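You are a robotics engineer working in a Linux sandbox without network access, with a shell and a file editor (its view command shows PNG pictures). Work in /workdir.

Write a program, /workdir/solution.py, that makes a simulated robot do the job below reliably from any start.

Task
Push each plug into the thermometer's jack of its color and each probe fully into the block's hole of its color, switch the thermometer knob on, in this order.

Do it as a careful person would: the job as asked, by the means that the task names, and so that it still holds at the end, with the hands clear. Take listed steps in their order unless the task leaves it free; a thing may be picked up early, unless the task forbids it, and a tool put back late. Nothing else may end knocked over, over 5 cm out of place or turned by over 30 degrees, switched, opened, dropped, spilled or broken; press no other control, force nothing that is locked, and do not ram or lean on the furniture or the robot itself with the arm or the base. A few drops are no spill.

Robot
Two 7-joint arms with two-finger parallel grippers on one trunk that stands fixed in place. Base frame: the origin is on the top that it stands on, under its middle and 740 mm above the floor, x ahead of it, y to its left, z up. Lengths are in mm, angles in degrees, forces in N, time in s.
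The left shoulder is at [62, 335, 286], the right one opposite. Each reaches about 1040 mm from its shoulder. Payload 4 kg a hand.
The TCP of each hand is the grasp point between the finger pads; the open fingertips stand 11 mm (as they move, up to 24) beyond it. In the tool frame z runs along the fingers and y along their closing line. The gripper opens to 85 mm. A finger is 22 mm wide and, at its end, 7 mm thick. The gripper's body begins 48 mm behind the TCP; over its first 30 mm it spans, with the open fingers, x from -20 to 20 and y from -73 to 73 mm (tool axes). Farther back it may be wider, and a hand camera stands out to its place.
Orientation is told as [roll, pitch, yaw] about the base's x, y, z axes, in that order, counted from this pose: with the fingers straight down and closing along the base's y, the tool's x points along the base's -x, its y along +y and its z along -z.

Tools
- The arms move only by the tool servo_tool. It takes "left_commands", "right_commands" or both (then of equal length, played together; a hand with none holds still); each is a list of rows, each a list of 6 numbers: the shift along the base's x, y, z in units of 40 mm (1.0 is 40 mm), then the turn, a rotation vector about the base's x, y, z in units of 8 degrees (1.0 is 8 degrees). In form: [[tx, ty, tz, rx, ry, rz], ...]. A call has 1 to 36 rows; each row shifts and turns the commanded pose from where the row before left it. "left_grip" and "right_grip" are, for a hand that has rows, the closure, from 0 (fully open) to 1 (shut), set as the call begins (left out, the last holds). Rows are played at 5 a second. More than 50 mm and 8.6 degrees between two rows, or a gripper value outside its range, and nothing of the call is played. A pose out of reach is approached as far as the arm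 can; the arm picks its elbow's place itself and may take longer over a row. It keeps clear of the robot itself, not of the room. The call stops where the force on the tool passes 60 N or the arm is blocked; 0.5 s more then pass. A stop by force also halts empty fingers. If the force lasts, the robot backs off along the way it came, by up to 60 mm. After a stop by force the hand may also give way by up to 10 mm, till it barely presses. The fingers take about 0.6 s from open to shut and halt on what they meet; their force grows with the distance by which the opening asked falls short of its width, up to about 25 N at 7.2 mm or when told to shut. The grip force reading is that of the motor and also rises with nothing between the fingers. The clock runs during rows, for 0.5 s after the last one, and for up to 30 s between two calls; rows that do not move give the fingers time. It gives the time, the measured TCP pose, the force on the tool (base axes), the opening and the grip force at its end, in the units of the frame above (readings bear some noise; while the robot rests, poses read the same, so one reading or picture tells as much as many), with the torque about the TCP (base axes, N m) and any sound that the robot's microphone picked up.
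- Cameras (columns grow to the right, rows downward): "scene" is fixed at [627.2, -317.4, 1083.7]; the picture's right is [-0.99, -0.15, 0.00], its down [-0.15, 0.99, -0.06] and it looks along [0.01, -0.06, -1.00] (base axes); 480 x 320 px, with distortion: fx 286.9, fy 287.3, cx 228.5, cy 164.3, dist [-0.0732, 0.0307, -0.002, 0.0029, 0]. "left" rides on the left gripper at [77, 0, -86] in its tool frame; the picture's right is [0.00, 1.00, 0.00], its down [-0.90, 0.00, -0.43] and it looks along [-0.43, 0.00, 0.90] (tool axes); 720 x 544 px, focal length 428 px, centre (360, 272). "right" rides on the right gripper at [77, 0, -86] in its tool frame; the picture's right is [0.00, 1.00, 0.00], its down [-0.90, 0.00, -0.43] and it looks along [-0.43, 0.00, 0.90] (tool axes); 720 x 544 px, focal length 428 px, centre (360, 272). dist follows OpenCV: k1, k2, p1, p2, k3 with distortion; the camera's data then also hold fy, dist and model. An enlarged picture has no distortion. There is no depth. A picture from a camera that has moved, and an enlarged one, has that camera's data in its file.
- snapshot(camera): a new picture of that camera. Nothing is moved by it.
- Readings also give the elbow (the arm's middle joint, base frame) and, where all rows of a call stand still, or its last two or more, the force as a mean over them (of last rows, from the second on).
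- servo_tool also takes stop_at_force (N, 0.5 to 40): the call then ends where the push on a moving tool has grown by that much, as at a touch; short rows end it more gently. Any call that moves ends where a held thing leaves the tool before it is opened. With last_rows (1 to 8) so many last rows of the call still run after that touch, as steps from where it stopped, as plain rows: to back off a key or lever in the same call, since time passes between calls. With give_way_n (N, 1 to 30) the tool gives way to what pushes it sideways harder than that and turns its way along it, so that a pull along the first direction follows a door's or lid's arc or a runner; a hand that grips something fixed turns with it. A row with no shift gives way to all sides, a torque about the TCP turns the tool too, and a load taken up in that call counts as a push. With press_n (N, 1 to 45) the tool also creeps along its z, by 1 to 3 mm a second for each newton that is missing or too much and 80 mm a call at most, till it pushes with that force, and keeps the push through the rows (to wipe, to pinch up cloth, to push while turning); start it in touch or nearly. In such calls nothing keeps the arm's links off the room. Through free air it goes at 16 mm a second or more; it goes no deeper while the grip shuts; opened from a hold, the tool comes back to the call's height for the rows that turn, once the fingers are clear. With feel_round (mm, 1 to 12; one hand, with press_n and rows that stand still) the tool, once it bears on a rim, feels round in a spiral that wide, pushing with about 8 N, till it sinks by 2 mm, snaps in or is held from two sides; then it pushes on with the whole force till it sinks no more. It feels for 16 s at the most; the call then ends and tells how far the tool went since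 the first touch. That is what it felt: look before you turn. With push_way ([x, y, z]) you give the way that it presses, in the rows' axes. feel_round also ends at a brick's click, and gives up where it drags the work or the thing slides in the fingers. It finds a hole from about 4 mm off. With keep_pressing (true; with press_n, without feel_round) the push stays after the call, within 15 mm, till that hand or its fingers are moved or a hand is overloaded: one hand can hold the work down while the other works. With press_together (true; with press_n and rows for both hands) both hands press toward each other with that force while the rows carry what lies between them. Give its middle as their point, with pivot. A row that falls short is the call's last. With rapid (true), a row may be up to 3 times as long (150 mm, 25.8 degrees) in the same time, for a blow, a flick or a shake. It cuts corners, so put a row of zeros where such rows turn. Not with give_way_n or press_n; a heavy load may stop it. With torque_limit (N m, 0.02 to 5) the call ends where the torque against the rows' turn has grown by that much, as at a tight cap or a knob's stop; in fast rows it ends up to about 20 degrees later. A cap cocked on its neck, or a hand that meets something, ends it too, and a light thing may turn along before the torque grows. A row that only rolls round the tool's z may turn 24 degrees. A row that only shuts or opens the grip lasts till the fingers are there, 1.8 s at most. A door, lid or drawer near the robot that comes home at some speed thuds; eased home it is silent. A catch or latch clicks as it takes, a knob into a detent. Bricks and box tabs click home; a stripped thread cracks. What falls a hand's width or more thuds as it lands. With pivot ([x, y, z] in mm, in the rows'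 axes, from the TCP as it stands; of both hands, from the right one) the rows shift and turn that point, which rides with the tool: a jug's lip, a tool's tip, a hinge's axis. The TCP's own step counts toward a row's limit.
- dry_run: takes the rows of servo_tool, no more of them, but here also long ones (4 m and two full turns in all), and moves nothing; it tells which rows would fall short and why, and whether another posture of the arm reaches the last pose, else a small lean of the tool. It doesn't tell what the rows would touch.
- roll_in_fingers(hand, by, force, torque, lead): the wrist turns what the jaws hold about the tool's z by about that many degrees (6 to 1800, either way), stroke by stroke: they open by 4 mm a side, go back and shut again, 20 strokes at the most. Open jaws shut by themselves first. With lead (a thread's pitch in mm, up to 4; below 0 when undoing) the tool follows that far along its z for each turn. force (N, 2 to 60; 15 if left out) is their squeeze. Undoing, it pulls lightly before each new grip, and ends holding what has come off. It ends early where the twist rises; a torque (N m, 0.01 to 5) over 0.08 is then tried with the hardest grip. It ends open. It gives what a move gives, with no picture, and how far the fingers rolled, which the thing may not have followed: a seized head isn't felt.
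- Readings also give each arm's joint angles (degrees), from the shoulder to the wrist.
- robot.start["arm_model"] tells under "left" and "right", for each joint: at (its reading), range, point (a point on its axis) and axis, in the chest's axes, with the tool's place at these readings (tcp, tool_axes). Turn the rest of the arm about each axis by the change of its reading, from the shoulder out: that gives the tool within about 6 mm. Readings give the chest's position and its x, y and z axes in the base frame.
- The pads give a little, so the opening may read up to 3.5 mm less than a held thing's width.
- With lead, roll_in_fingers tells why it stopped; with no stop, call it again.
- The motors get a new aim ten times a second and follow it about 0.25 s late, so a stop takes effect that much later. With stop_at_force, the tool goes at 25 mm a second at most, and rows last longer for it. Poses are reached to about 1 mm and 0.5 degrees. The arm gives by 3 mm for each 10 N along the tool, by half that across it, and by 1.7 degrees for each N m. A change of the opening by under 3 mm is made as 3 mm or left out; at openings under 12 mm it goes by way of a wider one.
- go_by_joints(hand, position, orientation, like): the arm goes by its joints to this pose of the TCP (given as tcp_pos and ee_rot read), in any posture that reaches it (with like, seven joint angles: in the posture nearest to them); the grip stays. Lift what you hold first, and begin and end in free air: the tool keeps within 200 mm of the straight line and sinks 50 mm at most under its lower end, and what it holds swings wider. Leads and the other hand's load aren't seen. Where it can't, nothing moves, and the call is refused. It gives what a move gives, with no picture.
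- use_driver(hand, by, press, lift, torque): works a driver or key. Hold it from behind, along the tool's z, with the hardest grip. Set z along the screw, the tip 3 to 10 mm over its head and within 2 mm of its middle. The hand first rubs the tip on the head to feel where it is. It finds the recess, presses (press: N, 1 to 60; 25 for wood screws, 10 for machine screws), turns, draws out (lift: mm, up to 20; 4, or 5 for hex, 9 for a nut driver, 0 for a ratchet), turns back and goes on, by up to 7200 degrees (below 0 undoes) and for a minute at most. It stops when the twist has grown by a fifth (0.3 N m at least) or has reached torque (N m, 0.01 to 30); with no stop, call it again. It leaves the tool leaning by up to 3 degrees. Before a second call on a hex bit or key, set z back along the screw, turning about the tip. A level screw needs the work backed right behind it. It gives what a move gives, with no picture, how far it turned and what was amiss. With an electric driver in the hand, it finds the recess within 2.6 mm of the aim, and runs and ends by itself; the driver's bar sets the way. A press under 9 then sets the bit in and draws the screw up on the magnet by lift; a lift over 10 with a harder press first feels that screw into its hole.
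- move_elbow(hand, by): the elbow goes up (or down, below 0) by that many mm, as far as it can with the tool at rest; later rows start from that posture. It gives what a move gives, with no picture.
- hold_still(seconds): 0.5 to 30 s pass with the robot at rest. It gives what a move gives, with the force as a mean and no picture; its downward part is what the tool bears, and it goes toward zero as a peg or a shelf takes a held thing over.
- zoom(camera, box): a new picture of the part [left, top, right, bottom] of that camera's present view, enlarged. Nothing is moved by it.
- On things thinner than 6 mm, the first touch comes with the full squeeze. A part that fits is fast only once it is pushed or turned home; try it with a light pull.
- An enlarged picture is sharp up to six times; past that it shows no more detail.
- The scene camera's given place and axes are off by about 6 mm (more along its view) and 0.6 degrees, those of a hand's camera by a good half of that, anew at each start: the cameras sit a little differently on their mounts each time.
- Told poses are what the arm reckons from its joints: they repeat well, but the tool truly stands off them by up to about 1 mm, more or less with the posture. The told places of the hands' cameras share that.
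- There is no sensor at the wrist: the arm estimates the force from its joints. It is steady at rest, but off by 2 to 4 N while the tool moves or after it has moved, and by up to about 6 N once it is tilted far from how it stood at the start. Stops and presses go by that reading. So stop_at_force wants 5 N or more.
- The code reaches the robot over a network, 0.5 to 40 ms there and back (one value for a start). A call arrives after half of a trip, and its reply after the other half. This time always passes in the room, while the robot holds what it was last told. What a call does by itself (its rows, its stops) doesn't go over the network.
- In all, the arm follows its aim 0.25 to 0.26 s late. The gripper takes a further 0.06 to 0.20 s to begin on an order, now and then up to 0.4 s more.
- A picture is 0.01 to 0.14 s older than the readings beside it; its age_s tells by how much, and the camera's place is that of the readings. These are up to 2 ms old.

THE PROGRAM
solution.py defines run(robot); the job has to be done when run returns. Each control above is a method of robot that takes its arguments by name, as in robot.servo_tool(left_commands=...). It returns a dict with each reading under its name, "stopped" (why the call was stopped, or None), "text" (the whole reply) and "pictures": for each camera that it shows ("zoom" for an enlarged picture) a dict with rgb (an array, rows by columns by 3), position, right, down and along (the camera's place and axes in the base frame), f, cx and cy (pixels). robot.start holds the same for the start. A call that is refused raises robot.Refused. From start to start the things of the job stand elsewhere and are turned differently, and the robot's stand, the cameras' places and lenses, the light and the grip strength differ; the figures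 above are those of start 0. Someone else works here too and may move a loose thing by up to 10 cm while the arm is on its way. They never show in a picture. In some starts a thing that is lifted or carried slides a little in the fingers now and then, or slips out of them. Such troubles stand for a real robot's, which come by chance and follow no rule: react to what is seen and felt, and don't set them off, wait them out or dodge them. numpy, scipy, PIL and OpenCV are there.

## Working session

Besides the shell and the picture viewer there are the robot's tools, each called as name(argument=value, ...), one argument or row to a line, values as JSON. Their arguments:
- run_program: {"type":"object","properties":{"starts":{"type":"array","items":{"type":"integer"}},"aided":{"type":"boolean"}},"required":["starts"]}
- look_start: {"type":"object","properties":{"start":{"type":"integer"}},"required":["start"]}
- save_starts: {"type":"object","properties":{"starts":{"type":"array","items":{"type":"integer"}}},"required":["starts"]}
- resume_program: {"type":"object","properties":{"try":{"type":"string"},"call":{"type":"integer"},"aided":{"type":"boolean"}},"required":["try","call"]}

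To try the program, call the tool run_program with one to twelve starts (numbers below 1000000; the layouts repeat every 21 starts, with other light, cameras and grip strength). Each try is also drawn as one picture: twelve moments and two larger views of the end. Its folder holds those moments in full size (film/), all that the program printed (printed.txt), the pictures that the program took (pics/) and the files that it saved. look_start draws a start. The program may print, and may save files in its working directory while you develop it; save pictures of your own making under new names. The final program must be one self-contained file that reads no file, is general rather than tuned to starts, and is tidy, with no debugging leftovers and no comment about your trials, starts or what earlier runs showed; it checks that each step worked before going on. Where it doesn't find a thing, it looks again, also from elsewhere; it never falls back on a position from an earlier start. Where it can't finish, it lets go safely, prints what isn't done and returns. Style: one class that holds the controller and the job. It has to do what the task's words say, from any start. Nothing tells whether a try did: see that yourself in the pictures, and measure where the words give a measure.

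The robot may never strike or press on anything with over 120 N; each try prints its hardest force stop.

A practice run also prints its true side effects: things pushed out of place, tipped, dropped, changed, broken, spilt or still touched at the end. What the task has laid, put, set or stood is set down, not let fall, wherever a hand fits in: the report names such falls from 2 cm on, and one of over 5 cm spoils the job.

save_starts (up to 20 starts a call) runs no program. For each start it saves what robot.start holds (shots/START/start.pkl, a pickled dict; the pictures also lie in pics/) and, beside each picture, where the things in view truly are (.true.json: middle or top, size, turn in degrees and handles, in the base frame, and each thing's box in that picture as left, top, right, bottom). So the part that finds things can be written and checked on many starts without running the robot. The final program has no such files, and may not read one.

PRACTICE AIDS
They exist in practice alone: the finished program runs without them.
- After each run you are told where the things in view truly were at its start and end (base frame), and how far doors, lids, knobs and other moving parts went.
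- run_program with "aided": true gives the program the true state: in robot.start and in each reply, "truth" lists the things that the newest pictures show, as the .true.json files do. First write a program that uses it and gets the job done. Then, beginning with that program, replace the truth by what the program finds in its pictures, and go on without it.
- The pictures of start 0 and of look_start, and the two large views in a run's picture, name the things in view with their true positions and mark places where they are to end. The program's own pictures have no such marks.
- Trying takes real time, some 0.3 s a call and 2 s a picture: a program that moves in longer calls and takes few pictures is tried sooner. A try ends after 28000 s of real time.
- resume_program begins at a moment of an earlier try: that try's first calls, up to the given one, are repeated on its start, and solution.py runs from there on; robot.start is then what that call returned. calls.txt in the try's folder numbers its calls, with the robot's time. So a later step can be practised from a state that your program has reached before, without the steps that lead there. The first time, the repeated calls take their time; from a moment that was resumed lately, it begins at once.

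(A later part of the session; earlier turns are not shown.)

```bash
cd /workdir; head -c 29000 src/e_job.py
```

```text
    # ------------------------------------------------------------------ gripping

    def grip(self, part, lean, twist, slide, roll=0):
        """A grip from above, with the pads' lowest corner just clear of what the part lies on.

        The hand leans toward the cord, is twisted about the vertical and rolled about the part.
        It grips at `slide` from the middle of the body, which may be out on the pin or the cord.
        """
        size = self.PARTS[part.kind]
        side = self.unit(UP - part.axis * part.axis[2])
        along = self.turn(side, twist) @ part.axis
        axes = self.leaning(along, self.turn(along, roll) @ side, lean)
        width, play = (2.4, 19) if slide > size.half else (4.0, 11) if slide < -size.half else (2 * size.radius, 11)
        square = 180 * round(twist / 180)
        skew = np.radians(abs(twist - square))
        opening = width / np.cos(skew) + 20 * np.tan(skew) + (7 if roll else play)
        cos, sin = np.cos(np.radians(lean)), np.sin(np.radians(lean))
        x = np.clip(lean / 6, -6, 6) if abs(lean) < 50 else np.sign(lean) * 7.5
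        depth = size.radius - 0.7 - (opening / 2 + 6) * np.tan(np.radians(abs(roll)))
        spot, point = part.centre + slide * part.axis, np.array([x, 0, 24 + (11 * abs(sin) - x * sin - depth) / cos])
        return Record(lean=lean, twist=twist, square=square, slide=slide, roll=roll, point=point, width=width,
                      opening=opening, spot=spot, pose=(spot - axes @ point, axes))

    def in_tool(self, part, pose):
        return Record(colour=part.colour, kind=part.kind, centre=(part.centre - pose[0]) @ pose[1],
                      axis=part.axis @ pose[1])

    def in_room(self, part, pose):
        return Record(colour=part.colour, kind=part.kind, centre=pose[0] + pose[1] @ part.centre,
                      axis=pose[1] @ part.axis)

    def grip_risk(self, part, grip, views, spare=3):
        """What the fingers would meet besides the part: other parts, and cords in the views."""
        fingers, body = self.hand_balls(grip.opening)
        above = grip.pose[0] + 55 * UP, grip.pose[1]
        if self.posture(grip.pose, 2 * spare) is None or self.posture(above, 2 * spare) is None:
            return None
        grip.room = min(self.clearance(grip.pose, body) - 1,
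                        self.clearance((grip.pose[0] + spare * UP, grip.pose[1]), fingers, False) + 2)
        if grip.room < spare:
            return None
        closing = grip.pose[1][:, 1]
        ground = (grip.spot - 3 * UP + np.linspace(-1, 1, 25)[:, None, None] * closing * (grip.opening / 2 + 8)
                  + np.linspace(-9, 9, 9)[None, :, None] * np.cross(closing, UP))
        risk = self.strain(grip.pose) + sum(25 for miss in self.missed if np.linalg.norm(grip.spot - miss) < 5)
        risk += sum(10 * max(0, 4 - self.rod_distance(ground.reshape(-1, 3), other).min())
                    for name, other in self.loose.items() if name != (part.colour, part.kind))
        for view in views:
            beside = self.outside(view.origin, self.unit(ground - view.origin).reshape(-1, 3), part) > 2
            risk += 250 / len(views) * sum(np.mean(self.sample(view, mask, ground).ravel() * (beside | (name != part.colour)))
                                           for name, mask in view.masks.items())
        return risk

    def swings_free(self, part, grip):
        """Whether a part keeps off the racks as the closing fingers of a twisted grip turn it."""
        size = self.PARTS[part.kind]
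        line = part.centre + np.outer(np.linspace(-size.half - size.pin, size.half + 14, 12), part.axis)
        balls = np.c_[line - grip.spot, np.full(12, 5.0)]
        gaps = [self.clearance((grip.spot, self.turn(UP, share * (grip.twist - grip.square))), balls, False)
                for share in (0, 0.5, 1)]
        return min(gaps) > min(gaps[0], 0) - 4

    def choose_grip(self, part, view, final):
        """The best grip for seating a part (`final`) or for merely moving it; None if none."""
        if final:
            slides = (6, 3) if part.kind == "plug" else (7, 0, 12, -7)
            options = [(abs(lean - 33) * 0.8 + abs(twist) * 0.7 + abs(slide - slides[0]) * 0.6, lean, twist, slide)
                       for lean, twist, slide in product((33, 28, 38, 23), (0, -10, 10, -20, 20), slides)]
        else:
            slides = (0, 6, -6) if part.kind == "plug" else (0, -9, 9, -35, -48, -62)
            options = [(abs(lean) * 0.15 + abs(twist) * 0.6 + abs(slide) * 0.4 + abs(roll) * 2 + flip / 20,
                        lean, twist + flip, slide, roll)
                       for lean, twist, slide, flip, roll in product(
                           (0, -20, 20, -35, 35, -45, -55, 50), (0, -15, 15, -28, 28, -40, 40, -50, 50),
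                           slides, (0, 180), (0, -12, 12))
                       if not roll or abs(twist) < 20 and slide > -10]
            options += [(40 + abs(lean) * 0.15 + beyond / 2, lean, flip, self.PARTS[part.kind].half + beyond)
                        for lean, flip, beyond in product((0, -20, 20, -35, 35), (0, 180), (24, 32, 40))]
        best = None
        for cost, *option in sorted(options):
            if best and cost >= best.cost:
                break
            grip = self.grip(part, *option)
            risk = self.grip_risk(part, grip, [view])
            if risk is not None and (best is None or cost + risk < best.cost) and self.swings_free(part, grip):
                best, grip.cost = grip, cost + risk
        return best

    def examine(self, part, view):
        """Fits a part that is raised or partly hidden, with two more looks. None if it is not there."""
        views = [view] + [self.look_at(part.centre, 250, 22, swing) for swing in (-50, 50)]
        flipped = Record(**{**vars(part), "axis": -part.axis})
        found = min((self.fit_anyhow(views, guess) for guess in (part, flipped)), key=lambda fit: fit.misfit)
        return found if found.missing < 0.3 else None

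    def inspect(self, name):
        """A close look at a loose part where it was last seen; it is sought if it has gone."""
        for _ in range(2):
            if name not in self.loose:
                self.sweep([name])
            if name in self.loose:
                view = self.look_at(self.loose[name].centre, 250, 8)
                self.update_racks(view)
                if name in self.note_parts(view, self.COLOURS):
                    return self.loose[name], view
                del self.loose[name]
        self.sweep([name], 3)
        doubtful = [(part.misfit, index, part) for index, view in enumerate(self.overview)
                    for part in self.find_parts(view, name[0], 1.5) if part.kind == name[1]]
        for _, index, guess in sorted(doubtful, key=lambda entry: entry[0])[:3]:
            part = self.examine(guess, self.overview[index])
            if part:
                self.loose[name] = part
                return part, self.look_at(part.centre, 250, 8)
        raise self.Setback("it is not to be seen")

    def hover(self, part, view, grip):
        """Goes over a part and checks its place from there. Returns the part as it then appears."""
        self.open_to(max(grip.opening, 45))
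        self.travel((grip.pose[0] + 55 * UP, grip.pose[1]), self.safe_height())
        found = self.fit_anyhow([view, self.look()], part)
        if found.missing > 0.45:
            raise self.Setback("it no longer lies where it was seen")
        return found

    def pick(self, part, grip):
        """Grips a part from just above it and lifts it."""
        self.open_to(grip.opening)
        self.settle((grip.pose[0] + 16 * UP, grip.pose[1]), grip.point)
        if self.lower(19, 8):
            self.shift(0.7 * UP)
        self.play([], rest=4, right_grip=1.0)
        if not grip.width - 2 < self.opening < grip.width + 1.2:
            self.missed.append(grip.spot)
            self.open_to(grip.opening)
            self.shift(-55 * self.axes[:, 2])
            raise self.Setback("the fingers did not close on it alone")
        straight = self.grip(part, grip.lean, grip.square, grip.slide, grip.roll)
        self.held = self.in_tool(part, (straight.pose[0] + self.tcp - grip.pose[0], straight.pose[1]))
        self.held.centre[1], self.held_width = 0.0, grip.width
        self.sources[part.colour, part.kind], self.upward = part, self.axes[2]
        self.loose.pop((part.colour, part.kind), None)
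        self.shift(45 * UP, 12)
        self.check_hold()

    def take(self, name, for_seating):
        """Finds a part and picks it up. Returns whether the grip serves for seating it,
        or None where it cannot be gripped."""
        part, view = self.inspect(name)
        for chance in range(3):
            final = for_seating and self.choose_grip(part, view, True)
            grip = final or self.choose_grip(part, view, False)
            if grip is None:
                part = not chance and self.examine(part, view)
                if part:
                    continue
                return None
            seen, part = part, self.hover(part, view, grip)
            grip = self.grip(part, grip.lean, grip.twist, grip.slide, grip.roll)
            if np.linalg.norm(part.centre - seen.centre) < 6 and self.grip_risk(part, grip, [], 0) is not None:
                self.pick(part, grip)
                return bool(final)
        raise self.Setback("it lies otherwise than it seemed")

    def laying(self, part):
        """The grip in which the hand lays what it holds as `part`, leaning as it did to take it."""
        side = self.unit(np.cross(self.held.axis, self.upward))
        axes = (np.stack([part.axis, np.cross(part.axis, UP), UP], 1)
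                @ np.stack([self.held.axis, side, np.cross(side, self.held.axis)]))
        return Record(pose=(part.centre - axes @ self.held.centre, axes), opening=self.held_width + 14,
                      spot=part.centre + (20 * UP - self.held.centre) @ self.held.axis * part.axis)

    def lying(self, point, axis):
        """The held part as it would lie on the table at a point."""
        return Record(colour=self.held.colour, kind=self.held.kind, axis=axis,
                      centre=point * (1, 1, 0) + self.PARTS[self.held.kind].radius * UP)

    def spots_in_front(self, source):
        """Places before the thermometer for an end of a loose lead, each with its cost."""
        cord = source.centre + 60 * source.axis
        trail = self.bearing(cord - self.table_point(0, 60))
        for along, inward, yaw in product(range(-200, 181, 20), range(50, 111, 10), range(-15, 196, 15)):
            part = self.lying(self.table_point(along, inward), self.heading(self.table.yaw + yaw))
            yield (0.5 * abs(self.wrap(self.table.yaw + yaw - trail)) + 0.12 * np.linalg.norm(part.centre - cord)
                   + max(0, 50 - np.linalg.norm(part.centre - source.centre))), part

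    def spots_beside(self, source):
        """Places at and near the one that a part was taken from, each with its cost."""
        for along, inward in product(range(-60, 61, 10), range(-60, 41, 20)):
            point = source.centre + along * self.table.along + inward * self.table.inward
            yield np.hypot(along, inward) / 2, self.lying(point, self.unit(source.axis * (1, 1, 0)))

    def spots_around(self, others):
        """Places for a plugged lead's probe from which its cord runs straight to its plug, clear of
        the other leads and rather toward the thermometer's nearer end; each with its cost."""
        meter = self.racks["plug"]
        jack = self.socket(meter, self.held.colour)
        side = 1 if meter.order.index(self.held.colour) > 2 else -1
        for direction, distance, skew in product(range(-195, 16, 5), range(250, 129, -20), (0, -25, 25, -50, 50)):
            way = self.heading(meter.yaw + direction)
            part = self.lying(jack * (1, 1, 0) + distance * way, self.turn(UP, skew) @ -way)
            if self.span[0] < (part.centre - self.table.front) @ self.table.along < self.span[1]:
                cord = part.centre - np.outer(np.arange(0, distance - 50, 8), way)
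                yield (0.2 * abs(220 - distance) + 0.5 * abs(skew) + 60 * max(0, 0.3 - side * way @ self.table.along)
                       + 150 * max(0, 0.35 + way @ self.table.inward)
                       + 10 * sum(max(0, 18 - self.rod_distance(cord, other, 130).min()) for other in others)), part

    def raise_cord(self, axes):
        """Holds a probe high over its plug, so that its cord comes off whatever it lies on."""
        jack = self.socket(self.racks["plug"], self.held.colour) + 40 * UP
        toward = self.unit((self.shoulder - jack) * (1, 1, 0))
        for slant, turned in product(np.radians((12, 25, 40)), (axes, self.axes)):
            end = jack + self.SLACK_REACH * (np.cos(slant) * UP + np.sin(slant) * toward)
            pose = end - turned @ (self.held.centre + 30 * self.held.axis), turned
            if self.posture(pose, 10) is not None and self.route(pose, self.CARRY_HEIGHT["probe"]):
                return self.travel(pose, self.CARRY_HEIGHT["probe"])

    def lay_down(self, choices=None):
        """Lays the held part on a free spot of the table, where it can be gripped for seating."""
        colour, kind = self.held.colour, self.held.kind
        size, height, source = self.PARTS[kind], self.CARRY_HEIGHT[kind], self.sources[colour, kind]
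        plugged, others, spots = (colour, "plug") in self.seated, list(self.loose.values()), [(400, 0, source)]
        if plugged and len(self.seated) < len(self.COLOURS):
            # Where its plug was taken from, the next plug will be laid.
            others.append(self.sources[colour, "plug"])
        for cost, part in choices or (self.spots_around(others) if plugged else self.spots_in_front(source)):
            line = part.centre + np.outer(np.linspace(-size.half - size.pin, size.half + 35, 12), part.axis)
            inward = (line - self.table.front) @ self.table.inward
            edge = min(inward.min() + size.pin / 3, inward[int(size.pin / 14):].min())
            if edge > 25 and not any(self.within(rack, line, 22).any() for rack in self.racks.values()):
                crowd = sum(max(0, 35 - self.rod_distance(line, other).min()) for other in others)
                spots.append((cost + 2 * crowd + 1.5 * max(0, 55 - edge), len(spots), part))
        best = None
        for cost, _, part in sorted(spots):
            if best and cost >= best[0]:
                break
            laying = self.laying(part)
            risks = [self.grip_risk(part, laying, self.overview)]
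            if risks[0] is None:
                continue
            for angle in (-20, 0, 20):
                turned = Record(**{**vars(part), "axis": self.turn(UP, angle) @ part.axis})
                grip = self.grip(turned, 28, 0, 6)
                risk = self.grip_risk(turned, grip, self.overview)
                risks.append(500 if risk is None else risk + 6 * max(0, 12 - grip.room))
            cost, above = cost + np.mean(risks), (laying.pose[0] + 30 * UP, laying.pose[1])
            if (best is None or cost < best[0]) and self.route(above, height):
                best = cost, part, above
        if best is None:
            raise self.Setback("there is no free spot to lay it down")
        _, part, above = best
        if plugged:
            self.raise_cord(above[1])
        self.travel(above, height)
        self.let_go(part)

    def let_go(self, part):
        """Lowers the held part on to the table, to lie as `part`, and draws the hand away."""
        height = self.in_room(self.held, (self.tcp, self.axes)).centre[2] - part.centre[2]
        self.lower(height + 6, height - 8)
        self.loose[part.colour, part.kind], self.held = part, None
        self.open_to(self.held_width + 14)
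        self.shift(-30 * self.axes[:, 2] + 45 * UP)

    def tow(self, name):
        """Draws a lead whose one end is out of reach toward the robot by its other end."""
        other = name[0], "plug" if name[1] == "probe" else "probe"
        if other in self.seated or self.take(other, False) is None:
            raise self.Setback("there is no way to grip it")
        self.lay_down()
        self.loose.pop(name, None)

    # ------------------------------------------------------------------ seating

    def tip(self, part):
        size = self.PARTS[part.kind]
        return part.centre - (size.half + size.pin) * part.axis

    def tip_height(self, hole):
        return (self.tcp + self.axes @ self.tip(self.held))[2] - hole[2]

    def upright(self, point, back, held=None):
        """The pose that stands the held part upright, tip at a point, with the hand toward `back`."""
        held = held or self.held
        side = self.unit(np.cross((0, 1, 0), held.axis))
        axes = np.stack([UP, back, np.cross(UP, back)], 1) @ np.stack([held.axis, side, np.cross(held.axis, side)])
        return point - axes @ self.tip(held), axes

    def approach_side(self, hole, slant, held=None):
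        """The level direction, as near to `slant` from the front as may be, from which the hand
        comes to a socket."""
        held, options = held or self.held, []
        size = self.PARTS[held.kind]
        balls = np.vstack(self.hand_balls(2 * size.radius + 12))
        for swing in range(-40, 61, 5):
            back = self.heading(self.racks[held.kind].yaw - 90 + swing)
            poses = [self.upright(hole + offset, back, held) for offset in (-size.pin * UP, 30 * UP, 60 * UP + 60 * back)]
            gap = self.clearance((poses[0][0] + 2 * UP, poses[0][1]), balls)
            if gap > -3 and all(self.posture(pose, 10) is not None for pose in poses):
                options.append((abs(swing - slant) + 12 * max(0, 3 - gap), swing, back))
        if not options:
            raise self.Setback("the hand cannot come to its socket")
        return min(options)[2]

    def touch_top(self, hole, back, sides):
        """Feels for the rack's top beside a hole, and corrects the held part's place by it.

        What a picture leaves open is the distance, so the part is shifted along the line of sight.
        """
        heights = []
        for side in sides:
            self.move(self.upright(hole + 11 * UP + 6.5 * side * np.cross(UP, back), back), about=self.tip(self.held))
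            if not self.lower(26, 5, self.FEELING_STEP[self.held.kind]):
                self.shift(26 * UP)
                raise self.Setback("its tip does not meet the socket")
            heights.append(self.tip_height(hole) + 0.15 * self.load())
            self.shift(5 * UP)
            self.check_hold()
        sight = self.unit(self.tip(self.held) - self.CAMERA)
        self.held.centre = self.held.centre - sight * min(heights) / (self.axes @ sight)[2]

    def brush(self, hole, back, radius):
        """Pushes cords away from a hole with the held part's tip, in a spiral just over the top."""
        tcp, axes = self.upright(hole + 0.8 * UP, back)
        self.settle((tcp, axes), self.tip(self.held))
        turns = np.linspace(0, 3, 46)
        spiral = np.minimum(turns / 2, 1)[:, None] * radius * self.heading(self.bearing(back) + 360 * turns)
        self.play([(tcp + offset, axes) for offset in spiral])
        self.shift(15 * UP)

    def approach(self, slant):
        """Brings the held part upright before its socket, and measures the rack from there."""
        colour, kind = self.held.colour, self.held.kind
        for farther in (0, 50):
            hole = self.socket(self.racks[kind], colour)
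            back = self.approach_side(hole, slant)
            poses = [self.upright(hole + (55 + farther / 2) * UP + distance * back, back)
                     for distance in range((90 if kind == "plug" else 145) + farther, 40, -15)]
            self.travel(next((pose for pose in poses if self.posture(pose, 10) is not None), poses[-1]),
                        self.CARRY_HEIGHT[kind])
            view = self.look()
            if kind in self.update_racks(view):
                break
        return view

    def aim(self, brushing):
        """Brings the held part's tip over its socket. Returns the socket, the hand's side and a view.

        A cord falls away from the hand. A probe's would fall across its own hole, unless the hand
        comes at a slant that turns its arch outward. Other cords are brushed off if `brushing`,
        a radius, says so or one shows there.
        """
        name = colour, kind = self.held.colour, self.held.kind
        slant = -35 if kind == "plug" and colour in self.from_right else 0
        first = self.approach(slant)
        if kind == "probe":
            slant = -40 * self.arch_side(first)
            first = self.approach(slant)
        hole, brushed, self.slants[name] = self.socket(self.racks[kind], colour), 0, slant
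        for chance in range(5, -1, -1):
            back = self.approach_side(hole, slant)
            offset = 7 * np.cross(UP, back) + 5 * back if kind == "probe" else -4 * back
            self.travel(self.upright(hole + 24 * UP + offset, back), self.tcp[2])
            second = self.look()
            seen = self.find_hole(second, colour, hole, 7 if kind == "plug" else 3)
            hole = hole if seen is None else seen
            before, part = self.tip(self.held), self.fit_held(first, second, hole)
            if self.opening < 0.925 * self.held_width and name not in self.regripped:
                self.regripped.add(name)
                raise self.Setback("it has slid to the very tips of the fingers")
            if part.misfit > 250:
                raise self.Setback("it does not sit well in the fingers")
            self.held = self.in_tool(part, second.tool)
            if chance and np.linalg.norm(np.cross(self.tip(self.held) - before, self.held.axis)) > 5:
                continue
            if not brushing and brushed < 2 and self.cords_near(second, colour, hole, 0, 8.5):
                brushing = 12 if kind == "plug" else 14 + 8 * brushed
            self.touch_top(hole, back, (1, -1) if brushing else (-1,))
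            if not (brushing and chance):
                break
            self.brush(hole, back, brushing)
            brushing, brushed = 0, brushed + 1
        return hole, back, second

    def sight_point(self, hole, back, view):
        """Checks a held probe's point against its hole, close up, and corrects its tilt in the pads."""
        self.settle(self.upright(hole + 3.5 * UP - 5.8 * np.cross(UP, back), back), self.tip(self.held))
        view = self.look_closely(view, self.tip(self.held))
        part = self.in_room(self.held, view.tool)
        step, seen = self.find_point(view, part), self.find_hole(view, part.colour, hole, 2.4)
        if step is not None:
            part.axis = self.unit(part.centre - self.tip(part) - step - (0 if seen is None else hole - seen))
            self.held = self.in_tool(part, view.tool)

    def enter(self, hole, back, view):
        """Lowers the held part's tip into the hole. True if it went in."""
        kind = self.held.kind
        inside = -3.5 if kind == "plug" else -6.5
        for _ in range(3):
            if kind == "probe":
                self.sight_point(hole, back, view)
            self.settle(self.upright(hole + 4 * UP, back), self.tip(self.held))
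            height = self.tip_height(hole)
            if not self.lower(height + 9, height - 3, self.FEELING_STEP[kind]) or self.tip_height(hole) < inside:
                return True
            if kind == "plug":
                rim = self.tcp[2]
                self.press(9, rest=3, feel_round=4)
                self.check_hold()
                return self.tip_height(hole) < inside and rim - self.tcp[2] > 2.5
            self.shift((3.5 - self.tip_height(hole)) * UP)
        return False

    def press_home(self, hole, force=16):
        """Presses the held part down, yielding to side forces, and rocks it while it sticks."""
        pin, share = self.PARTS[self.held.kind].pin, 1.0 if self.held.kind == "plug" else 0.5
        if self.tip_height(hole) > 12 - pin:
            self.shift(-(self.tip_height(hole) + pin - 6) * UP, 4, stop_at_force=12)
        ahead = self.unit(self.axes[:, 2] * (1, 1, 0))
        tilts = [share * (pitch * np.cross(UP, ahead) + roll * ahead) for pitch, roll in self.ROCKING]
        rocked = np.zeros(3)
        for _ in range(16):
            spin = Rotation.from_rotvec(tilts[0] - rocked, degrees=True).as_matrix()
            give = np.clip((self.force - self.unloaded) * (0.4, 0.4, 0), -1.5, 1.5)
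            pose, rocked, height = (hole + spin @ (self.tcp - hole) + give, spin @ self.axes), tilts[0], self.tcp[2]
            self.press(force, self.between((self.tcp, self.axes), pose, np.zeros(3), 2, 1.5), 5)
            self.check_hold()
            if self.load() < 0.7 * force or self.snapped and height - self.tcp[2] > 2:
                continue
            if self.snapped or len(tilts) == 1 or self.tip_height(hole) < -pin - 4:
                break
            tilts.pop(0)
        self.ease_off()

    def let_stand(self):
        """Lets go of the part in its socket, and draws the hand back."""
        self.held = None
        self.open_to(27)
        self.shift(10 * UP)
        self.shift(-45 * self.axes[:, 2])

    def draw_out(self):
        """Lifts the held part off its socket. False if it is still in it and needs a fresh grip.

        A socket holds harder than its rack weighs, but a part slides in it while it is twisted
        to and fro. It also creeps in the pads, by up to a third of the way.
        """
        colour, kind = self.held.colour, self.held.kind
        hole, axes = self.socket(self.racks[kind], colour), self.axes
        tip, way = self.tcp + axes @ self.tip(self.held), -1.35 * (self.PARTS[kind].loose + self.tip_height(hole))
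        toward_front = np.copysign(1, self.wrap(self.racks[kind].yaw + 90 - self.bearing(axes[:, 2])))
        twists = [self.turn(UP, toward_front * angle) @ axes for angle in (5, 10, 15, 20, 15, 10, 5, 0) * 4]
        for rise in np.arange(0, min(way, 26), 2.4):
            self.play([(tip + height * UP - turned @ self.tip(self.held), turned)
                       for height, turned in zip(np.linspace(rise, rise + 2.4, 32), twists)])
            self.check_hold()
        while way < 26 and self.tip_height(hole) < 25:
            low = self.tcp[2]
            self.shift((8 if self.tip_height(hole) < 0 else 28 - self.tip_height(hole)) * UP, 4)
            self.check_hold()
            if self.tip_height(hole) < 0 and self.load() < -4.5 or self.tcp[2] < low + 1:
                self.press(4, rest=15)
                return False
        if way < 26:
            self.seated.discard((colour, kind))
        return way < 26

    def seat(self):
        """Stands the held part over its socket, presses it in and lets go of it."""
        name = colour, kind = self.held.colour, self.held.kind
        for chance in range(self.pulls[name], self.pulls[name] + 4):
            hole, back, view = self.aim(((0, 0, 12, 12) if kind == "plug" else (0, 16, 22, 28))[min(chance, 3)])
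            self.snapped = False
            if self.enter(hole, back, view):
                self.check_hold()
                self.seated.add(name)
                self.press_home(hole)
                out = 0 if self.snapped else self.standing_out(self.look(), colour, kind)
                if out is not None and out < min(self.PARTS[kind].pin - 4, 40):
                    return self.let_stand()
            if not self.draw_out():
                self.seated.add(name)
                return self.let_stand()
        raise self.Setback("it does not go into its socket")

    def face(self, name):
        """Sets the hand before a seated part, ready to push on its end.

        Returns the hand's axes, its side, and how far the part is seen to stand out.
        """
        colour, kind = name
        size = self.PARTS[kind]
        for again in (False, True):
            end = self.socket(self.racks[kind], colour) + size.felt * UP
            for lean, swing in product((10, 14, 18, 26), (10, 0, 20, -10, 30)):
                back = self.heading(self.racks[kind].yaw - 90 + swing)
                axes = self.leaning(UP, back, lean)
                if self.posture((end + 5 * UP - axes @ self.CORNER, axes), 10) is not None:
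                    break
            self.open_to(2 * size.radius + 13)
            self.travel((end + 40 * back + 22 * UP - axes @ self.CORNER, axes), self.tcp[2])
            view = self.look()
            measured, out = kind in self.update_racks(view), self.standing_out(view, colour, kind)
            if again or measured and out is not None:
                return axes, back, max(out or 0, 2)
            if self.find_hole(self.look_down_on(name), colour, self.socket(self.racks[kind], colour), 3) is not None:
                self.seated.remove(name)
                raise
```

```bash
cd /workdir; tail -c +29001 src/e_job.py
```

```text
 self.Setback("it did not stay in its socket")

    def push_on_end(self, name, force):
        """Presses on a part's rear end with the fingertips on either side of its cord, which unlike
        a grip leaves it free to line up with its socket. Returns how far it then stands out, or
        None if the fingertips missed it.
        """
        size, (axes, back, seen) = self.PARTS[name[1]], self.face(name)
        end = self.socket(self.racks[name[1]], name[0]) + size.felt * UP
        tcp, out = end + (seen + 6) * UP - 5 * back - axes @ self.CORNER, -np.inf
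        self.move((tcp + 35 * back, axes), right_grip=1 - (1.3 * size.radius + 1.4) / 85)
        self.settle((tcp, axes), self.CORNER)
        if self.lower((self.tcp + self.axes @ self.CORNER - end)[2] + 10, 2):
            self.press(force, rest=12)
            out = (self.tcp + self.axes @ self.CORNER - end)[2] + 0.06 * (self.load() - 5)
            self.ease_off()
        missed = out < -2.5 or self.opening > 2 * size.radius - 0.7
        self.let_stand()
        return None if missed else out

    def comes_home(self, name):
        """Pushes a seated part, harder the second time, and feels for its end. True once it is fully in."""
        self.home.discard(name)
        for force in (None if self.snapped else 20, 30):
            if force:
                self.push_on_end(name, force)
            for _ in range(2):
                out = self.push_on_end(name, 9)
                if out is not None:
                    break
            if out is not None and out < 1.4:
                self.home.add(name)
                return True
        return False

    def grip_standing(self, name):
        """Grips a seated part from the other side than it was seated, so that its cord will fall
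        differently the next time."""
        colour, kind = name
        size, part = self.PARTS[kind], Record(colour=colour, kind=kind, centre=np.zeros(3), axis=self.heading(0.0))
        grip = self.grip(part, 33, 0, 3)
        held = self.in_tool(part, grip.pose)
        for slant in (-self.slants[name], 0, 25, -25):
            out = self.face(name)[2]
            hole = self.socket(self.racks[kind], colour)
            tcp, axes = self.upright(hole + (out - size.pin) * UP, self.approach_side(hole, slant, held), held)
            self.travel((tcp + 10 * UP - 45 * axes[:, 2], axes), self.tcp[2])
            self.settle((tcp, axes), held.centre)
            self.unloaded, self.held_width, self.upward = self.force, grip.width, grip.pose[1][2]
            self.play([], rest=4, right_grip=1.0)
            if abs(self.opening - grip.width) < 1.6:
                self.held = held
                return
            empty = self.opening < 0.3
            self.let_stand()
            if empty:
                self.seated.remove(name)
                raise self.Setback("it is not in its socket")
        raise self.Setback("it cannot be gripped in its socket")

    def take_out(self, name):
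        """Draws a seated part out of its socket."""
        for _ in range(6):
            self.grip_standing(name)
            if self.draw_out():
                return
            self.let_stand()
        raise self.Setback("it does not come out of its socket")

    # ------------------------------------------------------------------ cords in the way

    def entangled(self, colour):
        """Whether a lead that lies as it was found may be linked with another loose one."""
        others = [other for other in self.COLOURS if other != colour and (other, "plug") not in self.seated]
        if not others or any(colour in name for name in self.sources):
            return False
        plug = self.inspect((colour, "plug"))[0]
        middle = plug.centre + 110 * plug.axis
        return self.crosses(self.look_at(middle, 330, 8), colour, others, middle)

    def carry(self, point):
        """Takes the held part to a point or near it, with the hand tilted outward as its reach needs."""
        outward = self.unit((point - self.shoulder) * (1, 1, 0))
        hinge, tilt = self.unit(np.cross(self.axes[:, 2], outward)), self.angle_between(self.axes[:, 2], outward)
        for draw, share in product((0, 40, 80, 120), np.linspace(0, 1, 6)):
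            axes = self.turn(hinge, share * tilt) @ self.axes
            pose = point - draw * outward - axes @ self.held.centre, axes
            if self.posture(pose, 10) is not None and self.route(pose, 0):
                return self.travel(pose)

    def lift_clear(self, colour):
        """Lifts a lead till it hangs free of the others, and lays it back on top of them.

        It is lifted by its probe, since the light plug slips through a loop that would hitch
        round the probe. The plug touches down near the table's edge and tips over inward.
        """
        self.sweep([(colour, "probe")], 2)
        if self.take((colour, "probe"), False) is None:
            return
        probe = self.sources[colour, "probe"]
        self.loose.pop((colour, "plug"), None)
        lanes = {}
        for aside in range(-70, 71, 10):
            along = (probe.centre - self.racks["plug"].centre) @ self.table.along + aside
            lane = np.array([self.table_point(along, inward) for inward in range(60, 190, 10)])
            lanes[along] = (abs(aside - 45) / 10 + 99 * any(self.within(rack, lane, 30).any() for rack in self.racks.values())
                            + sum(max(0, 35 - self.rod_distance(lane, other).min()) for other in [probe, *self.loose.values()]))
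        along = min(lanes, key=lanes.get)
        self.carry(probe.centre + 80 * probe.axis + (self.HANGING + 150) * UP)
        for inward, height in ((50, self.HANGING + 50), (200, self.HANGING - 80), (300, 150)):
            self.carry(self.table_point(along, inward) + height * UP)
        self.loose[colour, "plug"] = Record(colour=colour, kind="plug", axis=self.table.inward,
                                            centre=self.table_point(along, 130) + self.PARTS["plug"].radius * UP)
        self.lay_down(self.spots_beside(probe))

    def reach_down(self, pose):
        """Brings the hand straight down to a pose and grips there. False if it meets something."""
        self.open_to(30)
        self.travel((pose[0] + 60 * UP, pose[1]), self.safe_height())
        self.settle((pose[0] + 22 * UP, pose[1]), self.PADS)
        if self.lower(22, 22):
            return False
        self.play([], rest=4, right_grip=1.0)
        return True

    def turn_part(self, name, turn):
        """Turns a seated part about its axis, which swings its cord round. The hand stands as
        upright as its reach allows."""
        rack = self.racks[name[1]]
        spot = self.socket(rack, name[0]) + (self.PARTS[name[1]].height - 10) * UP
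        for lean, middle in product((90, 80, 70, 60), (0, -25, -50)):
            turned = [self.leaning(UP, self.heading(rack.yaw - 90 + middle + angle), lean)
                      for angle in np.linspace(-turn / 2, turn / 2, 16)]
            poses = [(spot - axes @ self.PADS, axes) for axes in turned]
            if all(self.posture((tcp + height * UP, axes), 4) is not None for tcp, axes in poses for height in (0, 60)):
                if self.reach_down(poses[0]):
                    self.play(poses)
                    self.open_to(30)
                return self.shift(-70 * self.axes[:, 2])

    def look_down_on(self, name):
        """A view of a socket from above, in which its rack could be measured."""
        colour, kind = name
        self.open_to(85)
        for distance, tilt, swing in ((240, 0, 0), (300, 10, -40), (300, 10, 40), (420, 10, 0)):
            view = self.look_at(self.socket(self.racks[kind], colour), distance, tilt, swing)
            if kind in self.update_racks(view):
                return view
        raise self.Setback("its socket is not to be seen")

    def clear_socket(self, name):
        """Turns aside the seated parts whose cords arch over a socket."""
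        colour, kind = name
        order, turns = self.racks[kind].order, Counter()
        for _ in range(3 if any(kind in part for part in self.seated) else 0):
            view, hole = self.look_down_on(name), self.socket(self.racks[kind], colour)
            # Glare can discolour a disc, but a cord also shows beside it.
            across = self.cords_near(view, colour, hole, 0, 12) & self.cords_near(view, colour, hole, 15.5, 21)
            other = next((other for other in sorted(across) if (other, kind) in self.seated and turns[other] < 2), None)
            if other is None:
                return
            turns[other] += 1
            self.turn_part((other, kind), -80 if kind == "plug" or order.index(other) < order.index(colour) else 80)

    # ------------------------------------------------------------------ the leads

    def fetch(self, name):
        """Takes a part in the grip for seating, after laying it in a better place where needed."""
        self.open_to(85)
        self.sweep([name])
        if self.entangled(name[0]):
            self.lift_clear(name[0])
            self.sweep([name], 2)
        for _ in range(4):
            final = self.take(name, True)
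            if final:
                return
            if final is None:
                self.tow(name)
            else:
                self.lay_down()
        raise self.Setback("it does not come to lie well")

    def install(self, name):
        """Seats one part. If it stays proud it is standing on a cord, and is seated afresh."""
        self.snapped = False
        if name not in self.seated:
            with suppress(self.Setback):
                self.clear_socket(name)
            self.fetch(name)
            self.seat()
        while not self.comes_home(name):
            if self.pulls[name] == 5:
                raise self.Setback("it does not go fully in")
            self.pulls[name] += 1
            self.take_out(name)
            if self.pulls[name] % 2 == 0:
                self.lay_down()
                self.fetch(name)
            self.seat()

    def park(self, name):
        """Lays a plugged lead's probe in front, which takes its cord out from between the racks."""
        self.open_to(85)
        self.sweep([name], 2)
        if self.take(name, False) is not None:
            self.lay_down()

    def recover(self):
        """After a setback, lays down what the hand still holds."""
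        if self.held and (self.held.colour, self.held.kind) in self.seated:
            self.ease_off()
            self.let_stand()
        elif self.holding():
            try:
                self.lay_down()
            except self.troubles:
                self.lower(self.tcp[2], 5)
                self.open_to(45)
                self.shift(-30 * self.axes[:, 2] + 45 * UP)
        self.held = None

    def attempt(self, step, *subject):
        """Runs a step, a second time after a setback. True if it worked."""
        for _ in range(2):
            try:
                step(*subject)
                return True
            except self.troubles as trouble:
                print(f"Setback in {step.__name__.replace('_', ' ')}", *np.ravel(subject), "-", trouble)
                self.recover()
        return False

    def install_all(self, kind, colours):
        """Brings the parts of a kind home in turn. One that fails waits till the others are done."""
        names = [(colour, kind) for colour in colours]
        for name in names * 3:
            if name not in self.home:
                self.attempt(self.install, name)
        if not self.home.issuperset(names):
            raise self.Setback(f"not every {kind} could be seated")

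    def check_row(self, kind):
        """Looks along a rack, and sees once more to each part that does not seem to be home."""
        with suppress(*self.troubles):
            self.open_to(85)
            view = self.look_at(self.racks[kind].centre + 20 * UP, 230, 40)
            self.update_racks(view)
            for colour in self.COLOURS:
                out = self.standing_out(view, colour, kind)
                if out is None or out > 3:
                    self.home.discard((colour, kind))
        self.install_all(kind, self.COLOURS)

    def lead_order(self):
        """The colours, side by side and from the thermometer outward, so that no cord is drawn
        over a plug that still lies on the table."""
        meter = self.racks["plug"]
        self.sweep([(colour, "plug") for colour in meter.order])
        known = [(thing.centre - self.table.front) @ self.table.along for thing in [*self.loose.values(), meter]]
        self.span = min(*known, known[-1] - 200) - 30, max(*known, known[-1] + 200) + 30
        along = {colour: (part.centre - meter.centre) @ self.table.along
                 for kind in ("probe", "plug") for (colour, other), part in self.loose.items() if other == kind}
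        self.from_right = {colour for colour in meter.order if along.get(colour, np.inf) > 0}
        return sorted(meter.order, key=lambda colour: (colour in self.from_right, abs(along.get(colour, np.inf))))

    # ------------------------------------------------------------------ the knob

    def find_knob(self):
        """The knob's top, and how far it is turned from ON, by the white mark on its bar."""
        meter = self.racks["plug"]
        view = self.look_at(self.on_rack(meter, *self.KNOB_PLACE), 230, 10)
        self.update_racks(view)
        meter = self.racks["plug"]
        top = self.on_rack(meter, *self.KNOB_PLACE) + (self.KNOB_TOP - meter.top) * UP
        centres = self.plane_grid(top, 3, 0.5).reshape(-1, 1, 3)
        best = (0.0,)
        for angle in range(-30, 121):
            along, across = self.heading(meter.yaw + angle), self.heading(meter.yaw + angle + 90)
            line = centres + np.outer(np.arange(3, 12.5), along)
            mark, left, right = (self.sample(view, view.shade, line + side * across) for side in (0, 3, -3))
            contrast = np.minimum(mark - np.maximum(left, right), 1.5).mean(1)
            best = max(best, (contrast.max(), angle, *centres[contrast.argmax(), 0]))
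        if best[0] < 0.3:
            raise self.Setback("the knob's mark is not to be seen")
        return top, best[1]

    def switch_on(self):
        """Turns the knob by its bar till its mark points at ON."""
        for _ in range(4):
            self.open_to(85)
            top, angle = self.find_knob()
            if abs(angle) < 10:
                return
            for flip in (0, 180):
                poses = [(top + 17 * UP, self.leaning(self.heading(self.racks["plug"].yaw + flip + now), UP, 0))
                         for now in (angle, -4)]
                if all(self.posture(pose, 10) is not None for pose in poses):
                    break
            if self.reach_down(poses[0]):
                self.play(self.between((self.tcp, self.axes), poses[1], np.zeros(3), 20, 4), torque_limit=0.5)
                self.open_to(30)
            self.shift(70 * UP)
        raise self.Setback("the knob does not turn to ON")

    # ------------------------------------------------------------------ the job

    def work(self):
        """Does the job's three steps, each only once the one before it is done."""
        if not self.attempt(self.survey):
            raise self.Setback("the work could not be surveyed")
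        order = self.lead_order()
        # Cords come off in the reverse order of their laying, or they end up linked. Those from the
        # left lie lowest between the racks, and have to come out before any other spans that gap;
        # so those from the right are parked in front, the inner ones before the outermost is drawn
        # across them.
        parked = []
        for group in (order[:-1], order[-1:]):
            self.install_all("plug", group)
            for colour in reversed(group):
                if colour in self.from_right:
                    self.attempt(self.park, (colour, "probe"))
                    parked.append(colour)
        self.check_row("plug")
        self.install_all("probe", [colour for colour in order[::-1] if colour not in parked] + parked[::-1])
        self.check_row("probe")
        # The cords have pulled on the plugs since, so those are checked once more.
        self.check_row("plug")
        self.switched_on = self.attempt(self.switch_on)

    def run(self):
        """Puts the left arm out of the way, works, withdraws and tells what is not done."""
        with suppress(self.robot.Refused):
            self.robot.go_by_joints(hand="left", position=[150, 20, 420], orientation=[0, 0, -30],
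                                    like=[70, 0, 0, 100, 0, 80, 120])
        try:
            self.work()
        except self.troubles as trouble:
            print(f"Giving up: {trouble}.")
            self.recover()
        if self.racks:
            self.go_home()
        undone = [f"the {colour} {kind} is not fully in" for kind, colour in product(self.PARTS, self.COLOURS)
                  if (colour, kind) not in self.home]
        undone += [] if self.switched_on else ["the knob is not on"]
        print(f"Not done: {'; '.join(undone)}." if undone else "All plugs and probes are in, and the knob is on.")


def run(robot):
    ThermometerJob(robot).run()
```

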